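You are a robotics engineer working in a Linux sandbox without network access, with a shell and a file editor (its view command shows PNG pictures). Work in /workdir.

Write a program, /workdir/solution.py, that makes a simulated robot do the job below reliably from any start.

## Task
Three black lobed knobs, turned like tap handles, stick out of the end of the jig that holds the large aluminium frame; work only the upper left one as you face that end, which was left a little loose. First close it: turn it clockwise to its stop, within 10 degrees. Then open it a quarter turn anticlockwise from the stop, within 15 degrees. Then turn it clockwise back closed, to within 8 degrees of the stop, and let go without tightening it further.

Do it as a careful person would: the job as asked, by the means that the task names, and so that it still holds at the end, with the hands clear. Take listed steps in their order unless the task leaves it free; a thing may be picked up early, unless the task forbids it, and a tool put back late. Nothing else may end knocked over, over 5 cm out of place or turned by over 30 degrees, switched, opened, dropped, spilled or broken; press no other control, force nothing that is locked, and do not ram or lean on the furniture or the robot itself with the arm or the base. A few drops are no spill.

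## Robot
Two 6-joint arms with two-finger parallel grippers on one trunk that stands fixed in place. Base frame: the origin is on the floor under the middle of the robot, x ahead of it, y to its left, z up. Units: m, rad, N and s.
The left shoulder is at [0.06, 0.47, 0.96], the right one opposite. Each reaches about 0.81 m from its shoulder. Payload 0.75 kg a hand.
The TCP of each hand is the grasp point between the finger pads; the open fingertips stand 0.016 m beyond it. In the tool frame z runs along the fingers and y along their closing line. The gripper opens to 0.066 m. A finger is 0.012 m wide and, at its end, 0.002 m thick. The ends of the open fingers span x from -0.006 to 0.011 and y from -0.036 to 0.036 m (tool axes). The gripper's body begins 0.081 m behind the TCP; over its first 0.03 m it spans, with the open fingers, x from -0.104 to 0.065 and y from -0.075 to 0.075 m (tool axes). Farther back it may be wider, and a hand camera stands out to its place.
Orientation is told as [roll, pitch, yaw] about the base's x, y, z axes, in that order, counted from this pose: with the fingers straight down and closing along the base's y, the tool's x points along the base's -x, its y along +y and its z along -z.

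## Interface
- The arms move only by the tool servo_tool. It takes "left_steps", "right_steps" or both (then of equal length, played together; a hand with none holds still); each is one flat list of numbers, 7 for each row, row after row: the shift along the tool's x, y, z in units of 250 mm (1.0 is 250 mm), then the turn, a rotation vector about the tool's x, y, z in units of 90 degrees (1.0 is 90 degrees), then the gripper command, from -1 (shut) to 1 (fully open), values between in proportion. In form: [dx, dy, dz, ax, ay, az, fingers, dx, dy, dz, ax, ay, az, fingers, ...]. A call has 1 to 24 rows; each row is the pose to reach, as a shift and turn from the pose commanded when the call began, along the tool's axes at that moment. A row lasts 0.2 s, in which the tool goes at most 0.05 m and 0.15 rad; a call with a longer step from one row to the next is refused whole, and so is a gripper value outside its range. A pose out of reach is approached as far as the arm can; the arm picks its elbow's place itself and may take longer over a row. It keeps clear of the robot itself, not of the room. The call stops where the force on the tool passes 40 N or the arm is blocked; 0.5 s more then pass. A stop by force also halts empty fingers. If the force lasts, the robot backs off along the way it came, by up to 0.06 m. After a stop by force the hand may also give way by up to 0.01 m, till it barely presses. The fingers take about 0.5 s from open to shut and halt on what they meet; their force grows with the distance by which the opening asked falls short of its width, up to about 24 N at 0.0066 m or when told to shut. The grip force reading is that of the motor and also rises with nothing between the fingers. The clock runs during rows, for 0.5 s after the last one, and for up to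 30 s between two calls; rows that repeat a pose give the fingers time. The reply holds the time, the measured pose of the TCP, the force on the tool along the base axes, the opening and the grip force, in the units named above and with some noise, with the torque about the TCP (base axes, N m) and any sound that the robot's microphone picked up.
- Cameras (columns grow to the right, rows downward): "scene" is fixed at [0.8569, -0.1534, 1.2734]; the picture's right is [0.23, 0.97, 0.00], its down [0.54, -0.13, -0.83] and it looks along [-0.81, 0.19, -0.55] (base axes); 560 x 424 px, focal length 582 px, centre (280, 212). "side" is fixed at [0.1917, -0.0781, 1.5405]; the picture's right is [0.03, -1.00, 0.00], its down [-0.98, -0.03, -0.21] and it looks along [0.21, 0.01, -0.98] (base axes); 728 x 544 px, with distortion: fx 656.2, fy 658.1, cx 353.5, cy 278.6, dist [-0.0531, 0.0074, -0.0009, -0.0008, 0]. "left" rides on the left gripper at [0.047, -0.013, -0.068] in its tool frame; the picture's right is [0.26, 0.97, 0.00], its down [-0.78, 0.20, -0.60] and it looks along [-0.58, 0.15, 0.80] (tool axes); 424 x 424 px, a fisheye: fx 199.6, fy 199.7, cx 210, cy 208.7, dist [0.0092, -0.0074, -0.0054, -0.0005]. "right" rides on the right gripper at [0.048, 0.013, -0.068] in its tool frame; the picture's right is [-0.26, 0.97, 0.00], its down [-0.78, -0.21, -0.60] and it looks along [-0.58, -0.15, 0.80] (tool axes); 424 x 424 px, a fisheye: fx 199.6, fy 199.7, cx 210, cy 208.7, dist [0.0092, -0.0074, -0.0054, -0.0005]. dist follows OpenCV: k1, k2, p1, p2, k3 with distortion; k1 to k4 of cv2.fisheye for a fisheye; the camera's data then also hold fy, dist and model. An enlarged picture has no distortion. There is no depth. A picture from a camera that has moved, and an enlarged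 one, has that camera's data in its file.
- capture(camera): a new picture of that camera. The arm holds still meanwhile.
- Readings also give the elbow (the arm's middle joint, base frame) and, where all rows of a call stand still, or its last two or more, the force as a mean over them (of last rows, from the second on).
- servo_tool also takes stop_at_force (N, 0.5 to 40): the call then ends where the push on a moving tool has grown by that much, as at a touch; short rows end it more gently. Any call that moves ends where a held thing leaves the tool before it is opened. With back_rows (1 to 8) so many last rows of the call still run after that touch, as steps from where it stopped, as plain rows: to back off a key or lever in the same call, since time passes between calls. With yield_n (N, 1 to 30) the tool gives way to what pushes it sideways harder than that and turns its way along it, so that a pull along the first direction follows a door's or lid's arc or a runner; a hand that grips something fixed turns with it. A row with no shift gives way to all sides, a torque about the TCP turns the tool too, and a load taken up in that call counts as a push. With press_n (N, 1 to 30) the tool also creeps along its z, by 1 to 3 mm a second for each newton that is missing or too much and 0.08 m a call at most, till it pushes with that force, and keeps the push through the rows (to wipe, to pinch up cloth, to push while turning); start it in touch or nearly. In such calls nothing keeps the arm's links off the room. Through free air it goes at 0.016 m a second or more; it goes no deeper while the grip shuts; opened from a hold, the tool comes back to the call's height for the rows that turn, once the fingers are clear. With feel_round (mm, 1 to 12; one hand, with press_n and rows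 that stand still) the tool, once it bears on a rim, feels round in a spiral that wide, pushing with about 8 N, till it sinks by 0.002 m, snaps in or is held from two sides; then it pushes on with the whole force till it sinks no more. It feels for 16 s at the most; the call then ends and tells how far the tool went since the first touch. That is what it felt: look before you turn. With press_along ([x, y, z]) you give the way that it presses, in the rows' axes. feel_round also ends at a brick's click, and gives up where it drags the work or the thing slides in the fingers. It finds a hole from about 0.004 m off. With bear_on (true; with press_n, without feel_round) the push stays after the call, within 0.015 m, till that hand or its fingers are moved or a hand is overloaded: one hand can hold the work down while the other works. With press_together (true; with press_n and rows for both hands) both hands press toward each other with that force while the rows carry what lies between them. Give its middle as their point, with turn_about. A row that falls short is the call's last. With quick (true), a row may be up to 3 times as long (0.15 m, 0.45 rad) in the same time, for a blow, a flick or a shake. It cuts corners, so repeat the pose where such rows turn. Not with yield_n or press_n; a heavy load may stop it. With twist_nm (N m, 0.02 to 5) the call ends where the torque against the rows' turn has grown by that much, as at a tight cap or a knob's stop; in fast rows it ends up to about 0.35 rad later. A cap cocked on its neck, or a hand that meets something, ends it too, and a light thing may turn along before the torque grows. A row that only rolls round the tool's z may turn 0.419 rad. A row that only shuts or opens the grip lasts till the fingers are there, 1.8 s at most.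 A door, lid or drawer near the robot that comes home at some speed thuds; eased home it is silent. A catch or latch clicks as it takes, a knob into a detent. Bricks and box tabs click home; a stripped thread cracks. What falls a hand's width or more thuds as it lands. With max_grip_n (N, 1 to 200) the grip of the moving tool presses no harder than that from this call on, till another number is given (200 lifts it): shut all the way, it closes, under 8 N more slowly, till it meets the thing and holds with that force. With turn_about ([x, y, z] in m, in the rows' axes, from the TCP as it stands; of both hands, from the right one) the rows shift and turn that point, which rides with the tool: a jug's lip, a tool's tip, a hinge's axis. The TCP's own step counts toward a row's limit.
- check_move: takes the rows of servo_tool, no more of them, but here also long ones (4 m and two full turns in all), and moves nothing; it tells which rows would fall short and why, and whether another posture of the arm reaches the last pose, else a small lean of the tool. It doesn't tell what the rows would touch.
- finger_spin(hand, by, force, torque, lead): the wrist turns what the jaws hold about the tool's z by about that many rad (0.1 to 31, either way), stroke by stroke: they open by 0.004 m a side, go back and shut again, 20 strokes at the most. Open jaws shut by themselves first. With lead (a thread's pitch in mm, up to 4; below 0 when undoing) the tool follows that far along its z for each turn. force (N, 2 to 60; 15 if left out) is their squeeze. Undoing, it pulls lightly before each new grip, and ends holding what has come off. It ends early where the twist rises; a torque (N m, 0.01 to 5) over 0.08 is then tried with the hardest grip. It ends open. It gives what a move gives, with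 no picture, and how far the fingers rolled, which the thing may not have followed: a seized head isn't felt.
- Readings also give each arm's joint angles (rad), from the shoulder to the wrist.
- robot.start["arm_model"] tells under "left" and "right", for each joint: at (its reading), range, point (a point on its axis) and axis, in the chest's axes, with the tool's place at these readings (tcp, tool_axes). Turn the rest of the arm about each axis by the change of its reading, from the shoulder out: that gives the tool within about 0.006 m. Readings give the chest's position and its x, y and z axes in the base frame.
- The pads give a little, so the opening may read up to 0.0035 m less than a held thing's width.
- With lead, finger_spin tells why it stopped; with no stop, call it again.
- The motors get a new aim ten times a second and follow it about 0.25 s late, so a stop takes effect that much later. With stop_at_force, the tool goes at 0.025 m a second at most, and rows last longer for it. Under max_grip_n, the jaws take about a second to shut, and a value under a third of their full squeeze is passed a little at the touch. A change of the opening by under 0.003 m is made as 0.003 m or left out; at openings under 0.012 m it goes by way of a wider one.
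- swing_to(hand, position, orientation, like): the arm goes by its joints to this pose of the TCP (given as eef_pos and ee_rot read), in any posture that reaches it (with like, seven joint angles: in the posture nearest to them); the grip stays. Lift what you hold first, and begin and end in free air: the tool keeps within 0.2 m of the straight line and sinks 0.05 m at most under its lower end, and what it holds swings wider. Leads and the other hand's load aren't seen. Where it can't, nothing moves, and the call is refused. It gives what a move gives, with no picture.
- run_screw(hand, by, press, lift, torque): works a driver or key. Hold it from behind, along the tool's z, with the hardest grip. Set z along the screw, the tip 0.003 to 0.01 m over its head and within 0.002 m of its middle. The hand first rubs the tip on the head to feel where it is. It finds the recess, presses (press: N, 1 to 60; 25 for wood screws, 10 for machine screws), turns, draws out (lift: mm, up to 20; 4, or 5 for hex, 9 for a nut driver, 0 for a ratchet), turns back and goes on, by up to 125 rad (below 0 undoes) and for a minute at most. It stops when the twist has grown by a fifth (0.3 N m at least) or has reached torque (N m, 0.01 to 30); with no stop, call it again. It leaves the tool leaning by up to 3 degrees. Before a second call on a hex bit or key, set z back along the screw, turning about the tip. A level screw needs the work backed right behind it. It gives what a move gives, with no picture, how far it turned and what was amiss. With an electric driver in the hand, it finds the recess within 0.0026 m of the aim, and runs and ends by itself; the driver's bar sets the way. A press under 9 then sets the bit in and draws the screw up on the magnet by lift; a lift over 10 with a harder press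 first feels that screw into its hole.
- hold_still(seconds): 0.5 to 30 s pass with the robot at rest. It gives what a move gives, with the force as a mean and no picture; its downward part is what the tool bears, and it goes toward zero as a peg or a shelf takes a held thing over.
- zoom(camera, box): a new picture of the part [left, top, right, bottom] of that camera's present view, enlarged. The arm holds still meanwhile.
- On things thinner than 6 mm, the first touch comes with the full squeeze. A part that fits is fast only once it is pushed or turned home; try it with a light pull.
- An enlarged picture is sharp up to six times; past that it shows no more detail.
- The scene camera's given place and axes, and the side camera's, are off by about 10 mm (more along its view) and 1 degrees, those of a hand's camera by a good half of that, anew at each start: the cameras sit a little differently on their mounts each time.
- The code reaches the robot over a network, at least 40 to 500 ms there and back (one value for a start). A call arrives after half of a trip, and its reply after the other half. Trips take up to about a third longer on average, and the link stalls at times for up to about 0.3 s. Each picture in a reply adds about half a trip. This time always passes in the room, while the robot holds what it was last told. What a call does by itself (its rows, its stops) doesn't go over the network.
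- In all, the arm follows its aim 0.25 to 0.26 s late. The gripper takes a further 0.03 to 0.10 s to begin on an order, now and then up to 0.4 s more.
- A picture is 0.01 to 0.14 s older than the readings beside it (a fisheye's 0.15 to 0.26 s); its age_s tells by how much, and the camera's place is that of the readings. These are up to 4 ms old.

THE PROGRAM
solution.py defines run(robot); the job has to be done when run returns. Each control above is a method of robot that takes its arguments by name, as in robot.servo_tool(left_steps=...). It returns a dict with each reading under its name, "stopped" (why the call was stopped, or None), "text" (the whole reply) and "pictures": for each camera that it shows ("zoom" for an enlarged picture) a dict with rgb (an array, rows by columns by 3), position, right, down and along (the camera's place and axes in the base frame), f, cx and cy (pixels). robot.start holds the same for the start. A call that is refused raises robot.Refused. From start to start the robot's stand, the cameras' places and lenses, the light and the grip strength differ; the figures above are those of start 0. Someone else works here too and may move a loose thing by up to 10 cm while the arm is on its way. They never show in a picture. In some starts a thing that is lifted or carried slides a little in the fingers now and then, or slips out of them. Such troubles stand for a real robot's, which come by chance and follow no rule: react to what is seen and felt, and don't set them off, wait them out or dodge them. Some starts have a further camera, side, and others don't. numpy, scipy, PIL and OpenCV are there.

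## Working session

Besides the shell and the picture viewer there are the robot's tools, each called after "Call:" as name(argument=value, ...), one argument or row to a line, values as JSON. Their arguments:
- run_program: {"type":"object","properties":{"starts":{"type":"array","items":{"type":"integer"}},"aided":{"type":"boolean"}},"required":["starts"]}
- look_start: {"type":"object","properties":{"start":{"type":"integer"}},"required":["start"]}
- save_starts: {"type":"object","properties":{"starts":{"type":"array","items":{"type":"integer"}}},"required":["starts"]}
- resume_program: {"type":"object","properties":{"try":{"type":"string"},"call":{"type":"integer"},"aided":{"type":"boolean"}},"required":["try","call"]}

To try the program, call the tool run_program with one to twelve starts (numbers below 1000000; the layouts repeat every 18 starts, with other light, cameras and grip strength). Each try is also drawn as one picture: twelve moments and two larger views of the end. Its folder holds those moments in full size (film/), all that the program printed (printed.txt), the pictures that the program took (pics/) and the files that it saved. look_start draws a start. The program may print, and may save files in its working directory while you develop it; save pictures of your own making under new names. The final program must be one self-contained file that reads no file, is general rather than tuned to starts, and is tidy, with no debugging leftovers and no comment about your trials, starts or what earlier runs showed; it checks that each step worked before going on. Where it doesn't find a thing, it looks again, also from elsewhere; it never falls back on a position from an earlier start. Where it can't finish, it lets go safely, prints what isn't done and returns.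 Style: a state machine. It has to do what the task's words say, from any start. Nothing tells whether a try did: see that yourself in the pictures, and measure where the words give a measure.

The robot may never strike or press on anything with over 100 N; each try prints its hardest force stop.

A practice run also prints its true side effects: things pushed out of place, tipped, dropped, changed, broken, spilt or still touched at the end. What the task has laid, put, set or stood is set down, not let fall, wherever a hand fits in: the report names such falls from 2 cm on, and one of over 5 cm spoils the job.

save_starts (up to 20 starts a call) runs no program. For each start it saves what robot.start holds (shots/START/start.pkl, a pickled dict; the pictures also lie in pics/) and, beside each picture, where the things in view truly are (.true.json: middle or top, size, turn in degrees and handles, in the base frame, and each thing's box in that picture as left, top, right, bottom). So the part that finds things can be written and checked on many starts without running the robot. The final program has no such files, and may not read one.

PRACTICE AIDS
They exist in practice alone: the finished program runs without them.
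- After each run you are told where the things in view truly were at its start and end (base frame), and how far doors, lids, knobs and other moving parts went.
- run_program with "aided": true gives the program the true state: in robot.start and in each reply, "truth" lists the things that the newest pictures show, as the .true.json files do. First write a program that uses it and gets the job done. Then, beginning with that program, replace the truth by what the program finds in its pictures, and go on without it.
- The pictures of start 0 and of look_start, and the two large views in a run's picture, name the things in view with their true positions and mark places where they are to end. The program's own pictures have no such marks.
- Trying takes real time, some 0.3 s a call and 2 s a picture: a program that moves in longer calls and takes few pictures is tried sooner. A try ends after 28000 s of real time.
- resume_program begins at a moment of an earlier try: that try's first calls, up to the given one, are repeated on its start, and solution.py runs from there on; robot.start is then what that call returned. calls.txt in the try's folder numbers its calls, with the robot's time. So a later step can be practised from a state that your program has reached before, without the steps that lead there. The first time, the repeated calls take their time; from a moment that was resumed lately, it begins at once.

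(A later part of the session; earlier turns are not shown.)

View /workdir/pics/a.png

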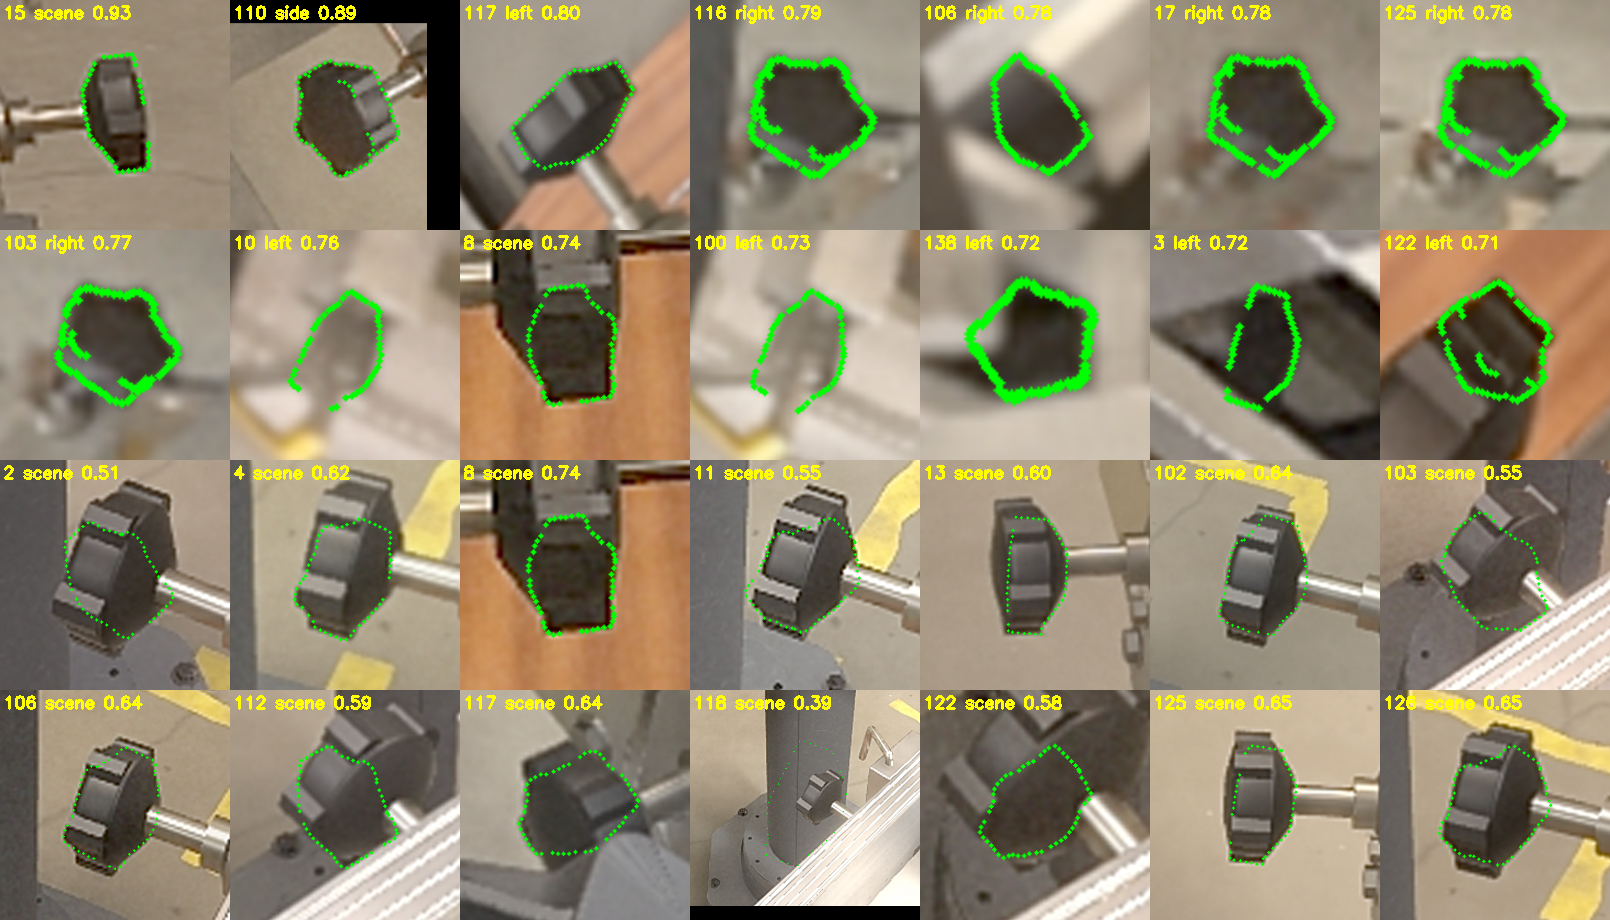

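```bash
cd /workdir; ls; ls dev runs; cat dev/vis.py
```

```text
dev
pics
runs
shots
solution.py
start0
dev:
__pycache__
arm.py
det.pkl
det.py
detrep.py
detv.py
fing.pkl
fing0.py
fing1.py
kin.py
lib.py
mont.py
shape.pkl
shape.py
t1.pkl
t1.py
t1.txt
t2.py
t3.py
vis.py

runs:
002_start0
003_start0
004_start0
004_start1
004_start2
004_start3
004_start4
004_start5
004_start6
004_start7
005_start1
006_start4
009_start4
import cv2
import numpy as np
from scipy.ndimage import gaussian_filter, map_coordinates
from scipy.spatial.transform import Rotation

BODY_RINGS = ((0.0122, -0.0009), (0.0243, 0.0005), (0.0268, 0.0036), (0.0268, 0.0188), (0.0122, 0.0288))
LOBES = 5
LOBE_CIRCLE, LOBE_RADIUS, LOBE_FRONT, LOBE_BACK = 0.0241, 0.0077, 0.0010, 0.0179


def turned(vector):
    return Rotation.from_rotvec(vector).as_matrix()


def unit(v):
    return v / np.linalg.norm(v, axis=-1, keepdims=True)


def facing(azimuth, pitch=0.0, roll=0.0):
    z = np.array([np.cos(azimuth) * np.cos(pitch), np.sin(azimuth) * np.cos(pitch), -np.sin(pitch)])
    y = np.array([-np.sin(azimuth), np.cos(azimuth), 0.0])
    return np.c_[np.cross(y, z), y, z] @ turned([0, 0, roll])


class View:
    def __init__(self, picture, place=None):
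        self.position, self.axes = place or (np.array(picture["position"]),
                                             np.array([picture[k] for k in ("right", "down", "along")]))
        self.focal = np.array([picture["f"], picture.get("fy", picture["f"])])
        self.centre = np.array([picture["cx"], picture["cy"]])
        self.fisheye = picture.get("model") == "fisheye"
        self.dist = np.array(picture.get("dist", np.zeros(5)), float)
        self.rgb = picture["rgb"]
        self.size = np.array(self.rgb.shape[1::-1])
        self.tone = gaussian_filter(np.log(self.rgb.mean(2, dtype=np.float32) + 8), 0.8)

    def project(self, points):
        x, y, z = np.moveaxis((points - self.position) @ self.axes.T, -1, 0)
        k = self.dist
        if self.fisheye:
            r = np.hypot(x, y) + 1e-12
            t = np.arctan2(r, z)
            gain = t * np.polyval([*k[3::-1], 1], t * t) / r
        else:
            z = np.maximum(z, 1e-3)
            r2 = np.minimum((x * x + y * y) / (z * z), 2)
            gain = (1 + k[0] * r2 + k[1] * r2 * r2) / z
        return np.stack([x * gain, y * gain], -1) * self.focal + self.centre

    def scale(self, point):
        step = 1e-3 * unit(np.cross(point - self.position, self.axes[:2]))
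        return np.linalg.norm(self.project(point + step) - self.project(point), axis=1).mean() * 1e3

    def sample(self, pixels):
        return map_coordinates(self.tone, [pixels[..., 1] - .5, pixels[..., 0] - .5], order=1, mode="nearest")

    def inside(self, pixels):
        return ((pixels > 2) & (pixels < self.size - 2)).all(-1)


def ring(radius, z, count, centre=(0, 0)):
    a = np.arange(count) * 2 * np.pi / count
    return np.c_[centre[0] + radius * np.cos(a), centre[1] + radius * np.sin(a), np.full(count, z)]

def build(BODY_RINGS,LOBE_CIRCLE, LOBE_RADIUS, LOBE_FRONT, LOBE_BACK):
    return [np.vstack([ring(r, z, 48) for r, z in BODY_RINGS])] + [
    np.vstack([ring(LOBE_RADIUS, z, 20, c[:2]) for z in (LOBE_FRONT, LOBE_BACK)]) for c in ring(LOBE_CIRCLE, 0, LOBES)]
KNOB_PARTS=build(BODY_RINGS,LOBE_CIRCLE, LOBE_RADIUS, LOBE_FRONT, LOBE_BACK)


def knob_outline(view, centre, axes, spacing=0.0015):
    scale = view.scale(centre)
    parts = list(KNOB_PARTS)
    front = unit(centre - view.position) @ axes[:, 2] > 0.35
    if front:
        parts += [lobe[:len(lobe) // 2] for lobe in KNOB_PARTS[1:]]
    hulls = []
    for part in parts:
        pixels = view.project(part @ axes.T + centre)
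        order = cv2.convexHull(pixels.astype(np.float32), returnPoints=False)[:, 0]
        a, b = order, np.roll(order, -1)
        along = pixels[b] - pixels[a]
        normal = unit(np.c_[along[:, 1], -along[:, 0]])
        ends = np.cumsum(np.linalg.norm(along, axis=1))
        t = np.interp(np.arange(0, ends[-1], spacing * scale), np.r_[0, ends], np.arange(len(a) + 1))
        i, t = t.astype(int), (t % 1)[:, None]
        hulls.append((part[a[i]] * (1 - t) + part[b[i]] * t, pixels[a[i]] + along[i] * t, normal[i],
                      normal, (normal * pixels[a]).sum(1)))
    solids = len(KNOB_PARTS)
    out = []
    for n, (points, pixels, normals, _, _) in enumerate(hulls):
        gaps = np.array([(pixels @ h[3].T - h[4]).max(1) for h in hulls[:solids]]) / scale
        if n < solids:
            keep = np.delete(gaps, n, 0).min(0) > 0.0005
        else:
            keep = (np.hypot(points[:, 0], points[:, 1]) > BODY_RINGS[2][0] + 0.0005) & (gaps.min(0) < -0.0007)
        out.append((points[keep], pixels[keep], normals[keep]))
    return [np.concatenate(column) for column in zip(*out)]


def contrast(step):
    return np.tanh(np.maximum(step, -0.4 * step) / 0.15)


def nearest_edges(view, pixels, normals, reach):
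    s = np.arange(-np.ceil(2 * reach) - 1.5, np.ceil(2 * reach) + 1.6, 0.5)
    profile = view.sample(pixels[:, None] + s[None, :, None] * normals[:, None])
    step = profile[:, 4:] - profile[:, :-4]
    size = np.abs(step)
    left, mid, right = size[:, :-2], size[:, 1:-1], size[:, 2:]
    offsets = s[3:-3] + 0.25 * (right - left) / np.maximum(2 * mid - left - right, 1e-6)
    worth = contrast(step[:, 1:-1]) * ((mid >= left) & (mid > right)) * np.exp(-0.5 * (s[3:-3] / reach) ** 2)
    best = np.arange(len(pixels)), worth.argmax(1)
    weight = contrast(step[:, 1:-1])[best] * (worth[best] > 0) * view.inside(pixels)
    return np.where(weight > 0, offsets[best], 0), weight


def pose_step(view, points, pivot, normals, offsets, weights, noise, stiffness, pull):
    pixels = view.project(points)
    moves = [np.tile(e, (len(points), 1)) for e in np.eye(3)] + [np.cross(e, points - pivot) for e in np.eye(3)]
    jacobian = np.stack([((view.project(points + 1e-4 * m) - pixels) * normals).sum(1) / 1e-4 for m in moves], 1)
    x = np.zeros(6)
    for _ in range(4):
        w = weights / (noise ** 2 + (offsets - jacobian @ x) ** 2)
        x = np.linalg.solve(jacobian.T @ (jacobian * w[:, None]) + stiffness,
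                            jacobian.T @ (w * offsets) + stiffness @ pull)
    return x


def refine_knob(view, centre, axes, axis, slack, reaches=(0.002,0.002, 0.0015, 0.001, 0.001, 0.0007,0.0005, 0.0005)):
    scale = view.scale(centre)
    for reach in reaches:
        points, pixels, normals = knob_outline(view, centre, axes)
        offsets, weights = nearest_edges(view, pixels, normals, max(reach * scale, 1))
        stiffness = np.eye(6) * 1e-2
        stiffness[3:, 3:] += (np.eye(3) - np.outer(axis, axis)) / slack ** 2
        x = pose_step(view, points @ axes.T + centre, centre, normals, offsets, weights * 0.3,
                      max(0.5 * reach * scale, 0.5), stiffness, np.r_[0, 0, 0, np.cross(axes[:, 2], axis)])
        centre, axes = centre + x[:3], turned(x[3:]) @ axes
    points, pixels, normals = knob_outline(view, centre, axes)
    tolerance = max(0.0005 * scale, 0.7)
    offsets, weights = nearest_edges(view, pixels, normals, max(tolerance, 1))
    return float(np.mean(weights * np.exp(-0.5 * (offsets / tolerance) ** 2))), centre, axes


def match_knob(view, guess, orientations, shift, ranges, keep):
    scale = view.scale(guess)
    sight = guess - view.position
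    across = unit(np.cross(sight, view.axes[1])); across = np.array([across, unit(np.cross(sight, across))])
    to_pixels = (view.project(guess + 1e-3 * across) - view.project(guess)) * 1e3
    grid = np.arange(-shift, shift + 1e-6, 0.0015)
    shifts = np.stack(np.meshgrid(grid, grid), -1).reshape(-1, 2)
    tone = gaussian_filter(view.tone, 0.0007 * scale)
    gy, gx = [g * max(0.0025 * scale,2) for g in np.gradient(tone)]
    found = []
    middle = view.project(guess)
    for axes in orientations:
        _, pixels, normals = knob_outline(view, guess, axes, 0.003)
        for k in ranges:
            at = ((pixels - middle) / k + middle + (shifts @ to_pixels)[:, None]).astype(int)
            u, v = np.clip(at[..., 0], 0, view.size[0] - 1), np.clip(at[..., 1], 0, view.size[1] - 1)
            dx, dy = gx[v, u], gy[v, u]
            step = dx * normals[:, 0] + dy * normals[:, 1]
            score = (contrast(step) * step ** 2 / (dx * dx + dy * dy + 1e-9)).mean(1)
            i = score.argmax()
            found.append((score[i], view.position + (sight + shifts[i] @ across) * k, axes))
    return sorted(found, key=lambda f: -f[0])[:keep]


FINGER_EDGES = (((-0.0219, 0.0055, -0.040), (-0.0021, 0.0, 0.016), 14),
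                ((-0.0021, 0.0, 0.016), (0.0077, 0.0, 0.016), 4),
                ((0.0077, 0.0021, 0.016), (0.0140, 0.0150, -0.014), 12))


def finger_outline(view, gap):
    points, normals = [], []
    for side in (-1, 1):
        for a, b, count in FINGER_EDGES:
            a, b = [(np.array(p) + [0, gap / 2, 0]) * [1, side, 1] for p in (a, b)]
            on_edge = a + np.linspace(0.15, 0.85, count)[:, None] * (b - a)
            along = unit(view.project(on_edge + 0.01 * (b - a)) - view.project(on_edge))
            points.append(on_edge)
            normals.append(side * np.c_[along[:, 1], -along[:, 0]])
    return np.vstack(points), np.vstack(normals)


def fit_mount(shots, told):
    views = [(View(picture, told), gap) for picture, gap in shots]
    grid = np.arange(-0.021, 0.0211, 0.001)
    shifts = np.stack(np.meshgrid(grid, grid, grid), -1).reshape(-1, 3)
    score = np.zeros(len(shifts))
    for view, gap in views:
        points, normals = finger_outline(view, gap)
        for point, normal in zip(points, normals):
            pixels = view.project(point - shifts)
            score += np.clip(view.sample(pixels + 3 * normal) - view.sample(pixels - 3 * normal), -0.3, 0.3)
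    shift, turn = shifts[score.argmax()], np.zeros(3)
    stiffness = np.diag(1 / np.array([0.006] * 3 + [0.006] * 3) ** 2)
    for reach in (3, 3, 2, 2, 1.5, 1, 1):
        terms = []
        for view, gap in views:
            view.position, view.axes = told[0] + shift, told[1] @ turned(turn).T
            points, normals = finger_outline(view, gap)
            terms.append((points, normals, *nearest_edges(view, view.project(points), normals, reach)))
        points, normals, offsets, weights = [np.concatenate(column) for column in zip(*terms)]
        x = pose_step(view, points, view.position, normals, offsets, 0.3 * weights, 0.5 * reach,
                      stiffness, np.r_[shift, turn])
        shift, turn = shift - x[:3], turn - x[3:]
    quality = float(np.mean(weights * np.exp(-0.5 * offsets ** 2)))
    return quality, (told[0] + shift, told[1] @ turned(turn).T)
```

```bash
cd /workdir; cat dev/arm.py; echo ------; cat dev/det.py; echo ------; cat dev/detrep.py; echo -----; cat dev/lib.py
```

```text
from vis import *
UPRIGHT = np.diag([-1.0, 1.0, -1.0])
TIP = np.array([0.003,0,0.016])
class Hand:
    def __init__(self, robot, side):
        self.robot, self.side, self.reading, self.fingers = robot, side, robot.start, 1.0
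        picture = robot.start["pictures"][side]
        position, axes = self.pose()
        view = View(picture)
        self.told = (axes.T @ (view.position - position), view.axes @ axes)
        self.mount = self.told
        self.lens = View(picture, self.told)
    def read(self, name): return self.reading[f"{self.side}_{name}"]
    def pose(self):
        return np.array(self.read("eef_pos")), Rotation.from_euler("xyz", self.read("ee_rot")).as_matrix() @ UPRIGHT
    def row(self, shift, turn): return [float(x) for x in (*np.divide(shift, 0.25), *np.divide(turn, np.pi / 2), self.fingers)]
    def rows_to(self, position, axes, step=0.02):
        here, now = self.pose()
        shift, turn = now.T @ (position - here), Rotation.from_matrix(now.T @ axes).as_rotvec()
        n = min(22, int(max(np.linalg.norm(shift) / step, np.linalg.norm(turn) / 0.1)) + 1)
        return [x for k in [*range(1, n + 1), n] for x in self.row(shift * k / n, turn * k / n)]
    def servo(self, rows, **limits):
        self.reading = self.robot.servo_tool(**{f"{self.side}_steps": rows}, **limits)
        return self.reading["stopped"]
    def reaches(self, position, axes):
        t=self.robot.check_move(**{f"{self.side}_steps": self.rows_to(position, axes)})["text"]
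        return "short" not in t
    def move(self, position, axes, step=0.02, **kw): return self.servo(self.rows_to(position, axes, step), **kw)
    def grip(self, fingers, **kw):
        self.fingers = fingers
        return self.servo(self.row(np.zeros(3), np.zeros(3)) * 3, **kw)
    def zoom(self, point, radius):
        pixel, half = self.lens.project(point), radius * self.lens.scale(point)
        half=min(half,150)
        pixel=np.clip(pixel,half,self.lens.size-half)
        box = [int(x) for x in (*(pixel - half), *(pixel + half))]
        return self.robot.zoom(camera=self.side, box=box)["pictures"]["zoom"]
    def calibrate(self):
        shots=[]
        for f in (0.4,1):
            self.grip(f);shots.append((self.zoom(np.zeros(3),0.05),self.read('finger_gap')))
        q,self.mount=fit_mount(shots,self.told);self.lens.position,self.lens.axes=self.mount
        return q
    def look(self, centre, axes, spread):
        p,R=self.pose();c,A=R.T@(centre-p),R.T@axes
        self.pic=self.zoom(c+0.008*A[:,2],0.04+spread);v=View(self.pic,self.mount)
        d=np.linalg.norm(c-v.position);k=max(.02,spread/d*.6)
        m=match_knob(v,c,[A@turned([0,0,np.radians(a)]) for a in range(-36,36,6)],spread,1+k*np.linspace(-1,1,5),6)
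        s,c,A=max((refine_knob(v,c,B,A[:,2],.07) for _,c,B in m),key=lambda f:f[0])
        self.seen=(s,c,A)
        return s,p+R@c,R@A
------
from vis import *
ROOM = np.array([[0.22, -0.8, 0.5], [1.2, 0.8, 1.1]])
def rays(self, pixels):
    angles = np.linspace(0, 1.3, 131)
    fan = np.outer(np.sin(angles), self.axes[0]) + np.outer(np.cos(angles), self.axes[2])
    radii = (self.project(self.position + fan)[:, 0] - self.centre[0]) / self.focal[0]
    flat = (pixels - self.centre) / self.focal + 1e-9
    angle = np.interp(np.linalg.norm(flat, axis=-1), radii, angles)[..., None]
    return np.concatenate([unit(flat) * np.sin(angle), np.cos(angle)], -1) @ self.axes
View.rays=rays
def dark_spots(view, count):
    pixels = np.mgrid[0:view.size[0]:3, 0:view.size[1]:3].reshape(2, -1).T
    rays = view.rays(pixels)
    found = []
    for distance in 0.16 * 1.15 ** np.arange(15):
        radius = 0.026 * view.focal[0] / distance
        points = view.position + distance * rays
        keep = ((points > ROOM[0]) & (points < ROOM[1])).all(1)
        if not 9 < radius < 50 or not keep.any():
            continue
        tone = gaussian_filter(view.tone, 0.15 * radius)
        def circle(r):
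            at = np.clip((pixels[keep, None] + ring(r * radius, 0, 12)[:, :2]).astype(int), 0, view.size - 1)
            return tone[at[..., 1], at[..., 0]]
        inner = np.hstack([circle(0.25), circle(0.6)])
        level = inner.mean(1) + inner.std(1)
        score = np.clip(circle(1.35) - level[:, None], -0.2, 0.5).mean(1)
        found.append(np.c_[score, pixels[keep], np.full(len(score), radius), points[keep]])
    spots, found = [], np.vstack(found)
    while len(spots) < count and len(found):
        best = found[found[:, 0].argmax()]
        spots.append(best[4:])
        found = found[np.linalg.norm(found[:, 1:3] - best[1:3], axis=1) > best[3] + 0.5*found[:,3]]
    return spots
def rough_knob(view, spot):
    poses = [facing(np.radians(a), 0, np.radians(r)) for a in range(-75, 76, 15) for r in range(0, 72, 12)]
    m = match_knob(view, spot, poses, 0.009, (0.8,0.87, 0.93, 1, 1.07, 1.15, 1.25), 3)
    return max((refine_knob(view, c, A, A[:, 2], 0.15) for _, c, A in m), key=lambda f: f[0])
if __name__=='__main__':
    import pickle,json,sys,time,glob
    from multiprocessing import Pool
    def one(i):
        s=pickle.load(open(f'../shots/{i}/start.pkl','rb'));res=[]
        th=[x for f in glob.glob(f'../shots/{i}/pics/*.true.json') for x in json.load(open(f))['things']][0]
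        face=np.array(th['handles'][0])-.009*facing(np.pi/4)[:,2]
        for cam,p in s['pictures'].items():
            v=View(p)
            for k,sp in enumerate(dark_spots(v,6)):
                q,c,A=rough_knob(v,sp)
                res.append((i,cam,k,q,np.linalg.norm(c-face),np.degrees(np.arccos(A[:,2]@facing(np.pi/4)[:,2])),np.linalg.norm(np.cross(sp-face,unit(sp-v.position))),c,A,v.scale(c)))
        return res
    t=time.time()
    with Pool(2) as P: R=P.map(one,list(range(18))+list(range(100,140)))
    print(time.time()-t);pickle.dump(R,open('det.pkl','wb'))
------
import pickle,numpy as np
R=pickle.load(open('det.pkl','rb'))
for cam in ('scene','side','right','left'):
    hit=[min([x for x in r if x[1]==cam and x[4]<.06 and x[5]<20],key=lambda x:-x[3],default=None) for r in R];g=[h for h in hit if h]
    sp=sum(any(x[1]==cam and x[6]<.04 for x in r) for r in R)
    print(cam,'spot',sp,'fit',len(g),'of',len(R),'rank',np.bincount([h[2] for h in g]),'q',np.percentile([h[3] for h in g],[0,10,50]).round(2),'err',np.percentile([h[4] for h in g],[50,100]).round(3),np.percentile([h[5] for h in g],[50,100]).round(1),'false q',np.sort([x[3] for r in R for x in r if x[1]==cam and not(x[4]<.06 and x[5]<20)])[-6:].round(2))
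for use in (('scene','side','right','left'),('scene','right','left')):
  rk=[]
  for r in R:
    o=sorted([x for x in r if x[1] in use],key=lambda x:-x[3]);rk.append(next((k for k,x in enumerate(o) if x[4]<.06 and x[5]<20),-1))
  print(rk)
-----
import numpy as np, pickle
from scipy.spatial.transform import Rotation as Rot
np.set_printoptions(precision=4,suppress=True,linewidth=200)
R0=np.diag([-1.,1,-1])
def frame(az,pitch,roll):
    z=np.array([np.cos(az)*np.cos(pitch),np.sin(az)*np.cos(pitch),-np.sin(pitch)])
    y=np.array([-np.sin(az),np.cos(az),0]);x=np.cross(y,z)
    return np.c_[x,y,z]@Rot.from_rotvec([0,0,roll]).as_matrix()
class Arm:
    def __init__(s,robot,side='right'):
        s.r=robot;s.side=side;s.last=robot.start;s.g=1.0;s.log=[]
    def pose(s):
        return np.array(s.last[s.side+'_eef_pos']),Rot.from_euler('xyz',s.last[s.side+'_ee_rot']).as_matrix()@R0
    def rows(s,p,R,step=0.03,astep=0.12,n=None):
        p0,Rc=s.pose()
        d=Rc.T@(p-p0);w=Rot.from_matrix(Rc.T@R).as_rotvec()
        n=n or int(max(1,np.ceil(np.linalg.norm(d)/step),np.ceil(np.linalg.norm(w)/astep)))
        return [float(x) for k in range(1,n+1) for x in (*(d*k/n/.25),*(w*k/n/(np.pi/2)),s.g)]
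    def servo(s,rows,**kw):
        s.last=s.r.servo_tool(**{s.side+'_steps':rows},**kw);s.show();return s.last
    def show(s):
        l=s.last;k=s.side
        print('t',l['time_s'],'p',l[k+'_eef_pos'],'rot',l[k+'_ee_rot'],'F',l[k+'_ft_force'],'T',l[k+'_wrist_torque'],'gap',l[k+'_finger_gap'],l[k+'_grasp_force'],'q',l[k+'_joint angles'],'stop',l['stopped'],list(l['pictures']), [t['now'] for t in l.get('truth',[])])
    def goto(s,p,R,it=1,**kw):
        for i in range(it): s.servo(s.rows(np.array(p),R),**kw)
        pp,RR=s.pose();print('   err',pp-p,np.degrees(Rot.from_matrix(RR@R.T).as_rotvec()))
    def check(s,p,R):
        return s.r.check_move(**{s.side+'_steps':s.rows(np.array(p),R,n=1)})['text']
def proj(c,P):
    d=np.atleast_2d(P)-c['position'];x,y,z=d@c['right'],d@c['down'],d@c['along']
    if c.get('model')=='fisheye':
        r=np.hypot(x,y)+1e-12;t=np.arctan2(r,z);k=c['dist'];td=t*(1+k[0]*t**2+k[1]*t**4+k[2]*t**6+k[3]*t**8)
        u,v=td*x/r,td*y/r
    else:
        u,v=x/z,y/z
        if 'dist' in c:
            k=c['dist'];r2=u*u+v*v;g=1+k[0]*r2+k[1]*r2**2+k[4]*r2**3
            u,v=u*g+2*k[2]*u*v+k[3]*(r2+2*u*u),v*g+k[2]*(r2+2*v*v)+2*k[3]*u*v
    return np.c_[c['f']*u+c['cx'],c.get('fy',c['f'])*v+c['cy']]
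def shot(a,cam,P,rad,tag):
    c=a.r.capture(camera=cam)['pictures'][cam]
    u=proj(c,P)[0];h=rad*c['f']/np.linalg.norm(P-c['position'])
    H,W=c['rgb'].shape[:2]
    box=[int(max(0,u[0]-h)),int(max(0,u[1]-h)),int(min(W,u[0]+h)),int(min(H,u[1]+h))]
    try: z=a.r.zoom(camera=cam,box=box)['pictures']['zoom']
    except a.r.Refused as e: print('refused',e);z=None
    a.log.append(dict(tag=tag,full=c,zoom=z,read={k:v for k,v in a.last.items() if k!='pictures'}))
    pickle.dump(a.log,open('log.pkl','wb'))
```

```bash
cd /workdir; cat runs/006_start4/solution.py; echo -------; cat solution.py; echo ------; cat dev/kin.py
```

```text
import sys,pickle; sys.path.insert(0,'/workdir/dev')
from arm import *
np.set_printoptions(precision=2,suppress=True,linewidth=200)
F0=facing(np.pi/4)
def run(robot):
    out=open('log.txt','w');h=Hand(robot,'right');log=[]
    def P(*a): print(*a,file=out,flush=True)
    def st(tag):
        p,R=h.pose();r=h.reading
        P(tag,'t',r['time_s'],'roll %.1f'%np.degrees(np.arctan2(R[:,0]@F0[:,1],R[:,0]@F0[:,0])),'now',[t['now'] for t in r['truth']],'Tz %.2f'%(R[:,2]@h.read('wrist_torque')),'F',R.T@h.read('ft_force'),'gap',h.read('finger_gap'),h.read('grasp_force'),'p',F0.T@(p-c0)*1e3,r['stopped'] or '',[l for l in r['text'].split('\n') if not l.startswith(('left','right','chest','time'))])
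    def look(spread):
        nonlocal c,A
        s,c,A=h.look(c,A,spread);_,ct,At=h.seen
        log.append((h.pic,h.mount,h.seen,{k:v for k,v in h.reading.items() if k!='pictures'}));pickle.dump(log,open('log.pkl','wb'))
        P('   look %.2f'%s,'tool',ct*1e3,np.degrees(At[:2,2]),'%.1f'%np.degrees(np.arctan2(At[1,0],At[0,0])),'base',F0.T@(c-c0)*1e3,'ph %.1f'%np.degrees(np.arctan2(A[:,0]@F0[:,1],A[:,0]@F0[:,0])))
    c0=c=np.array(robot.start['truth'][0]['handles'][0])-.009*F0[:,2];A=F0
    P('cal',h.calibrate())
    p,R=h.pose();h.move(np.r_[p[:2],c[2]+.25],R)
    R=facing(np.pi/4+.2,0.1);p=c-.1*F0[:,2]+[0.03,-0.03,.2]
    h.reading=robot.swing_to(hand='right',position=list(map(float,p)),orientation=list(map(float,Rotation.from_matrix(R@UPRIGHT).as_euler('xyz'))),like=[h.read('joint angles')[0],.3,0,2,0,-1,0]);st('swung');P(h.read('joint angles'))
    def place(back,pitch,roll,off=np.zeros(3)):
        az=np.arctan2(A[1,2],A[0,2]);el=-np.arcsin(A[2,2])
        for lean in (0,4,8,12,16,20,25):
            R=facing(az+np.radians(lean),el+pitch,roll);p=c-back*A[:,2]+R@off-R@TIP
            if h.reaches(p-.006*R[:,2],R): break
        h.move(p,R);st(f'place {back} lean {lean}')
    place(.07,.3,0);look(.04)
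    place(.03,0,0);look(.015)
    az=np.arctan2(A[1,2],A[0,2]);F=facing(az)
    ph=np.arctan2(A[:,0]@F[:,1],A[:,0]@F[:,0]);k=np.round((ph-np.pi/2)/(np.pi/5));roll=ph-np.pi/2-k*np.pi/5
    off=np.array([0,.0025*(1 if k%2==0 else -1),0]);P('roll',np.degrees(roll),off)
    for b in (.012,.008,.006,-.014):
        place(b,0,roll,off);look(.006)
    h.grip(-1);st('grip');look(.006)
    def turn(deg,per,**kw):
        _,ct,At=h.seen;n=int(np.ceil(abs(deg)/per));rows=[]
        for i in range(1,n+1):
            w=At[:,2]*np.radians(deg)*i/n;piv=ct+.012*At[:,2];rows+=h.row(piv-turned(w)@piv,w)
        h.servo(rows,**kw);st(f'turn {deg}')
    for i in range(3):
        h.grip(1);turn(18,3);look(.006);h.grip(-1,max_grip_n=4);h.grip(-1);st('light');h.grip(-1,max_grip_n=200);st('grip');look(.006)
    for i in range(4): turn(24,1,twist_nm=.15)
    look(.006)
    h.grip(1);st('open')
    place(.02,0,roll+1.7,off);look(.006)
-------
import sys,pickle,re; sys.path.insert(0,'/workdir/dev')
from arm import *
F0=facing(np.pi/4)
def run(robot):
    out=open('log.txt','w');h=Hand(robot,'right') if 'right' in robot.start['pictures'] else None
    if h is None:
        h=Hand.__new__(Hand);h.robot=robot;h.side='right';h.reading=robot.start;h.fingers=1
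    c=np.array([.385,-.025,.785])-.009*F0[:,2]
    print(h.read('eef_pos'),h.read('joint angles'),file=out)
    for pitch in (0,8,16,25):
      for lean in (-8,0,8,16,25):
        res=[]
        for back in (0.01,0.02,0.03,.04,.05,.065,.08,.1):
            R=facing(np.pi/4+np.radians(lean),np.radians(pitch));p=c-back*F0[:,2]-R@TIP
            t=robot.check_move(right_steps=h.rows_to(p,R)[-7:])['text']
            res.append('ok  ' if 'short' not in t else 'body' if 'body' in t else t[40:100])
        print(pitch,lean,*res,file=out)
------
import numpy as np, pickle
from scipy.spatial.transform import Rotation as Rot
from scipy.optimize import least_squares
np.set_printoptions(precision=3,suppress=True,linewidth=200)
R0=np.diag([-1.,1,-1])
def fk(m,q,chest=np.array([0,0,.96]),pts=False):
    R=np.eye(3);t=np.zeros(3);P=[]
    for i in range(7):
        a=np.array(m['axis'][i]);p=np.array(m['point'][i])
        P.append(R@p+t+chest)
        if not a.any(): continue
        Ri=Rot.from_rotvec(a/np.linalg.norm(a)*(q[i]-m['at'][i])).as_matrix()
        t=t+R@(p-Ri@p);R=R@Ri
    r=(R@np.array(m['tcp'])+t+chest,R@np.array(m['tool_axes']).T)
    return r+(np.array(P),) if pts else r
def ik(m,p,R,q0):
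    idx=[0,1,3,4,5,6]
    lo=np.array(m['range'])[idx,0];hi=np.array(m['range'])[idx,1]
    def f(x):
        q=np.zeros(7);q[idx]=x
        pp,RR=fk(m,q)
        return np.r_[pp-p,0.2*Rot.from_matrix(RR@R.T).as_rotvec()]
    r=least_squares(f,np.clip(np.array(q0)[idx],lo+1e-3,hi-1e-3),bounds=(lo,hi))
    q=np.zeros(7);q[idx]=r.x
    return q,np.linalg.norm(r.fun)
def frame(az,pitch,roll):
    z=np.array([np.cos(az)*np.cos(pitch),np.sin(az)*np.cos(pitch),-np.sin(pitch)])
    y=np.array([-np.sin(az),np.cos(az),0]);x=np.cross(y,z)
    return np.c_[x,y,z]@Rot.from_rotvec([0,0,roll]).as_matrix()
if __name__=='__main__':
    s=pickle.load(open('../shots/0/start.pkl','rb'));m=s['arm_model']['right']
    for h in ([0.385,-0.025,0.785],[0.455,0.045,0.785],[0.455,-0.025,0.785],[0.42,-0.061,0.785]):
        for back in (0,0.05,0.1):
            R=frame(np.pi/4,0,0);p=np.array(h)-back*R[:,2]
            q,e=ik(m,p,R,[1,0,0,1.5,0,-1,0])
            P=fk(m,q,pts=True)[2]
            print(h,back,q,round(e,4),P[3],P[5])
```

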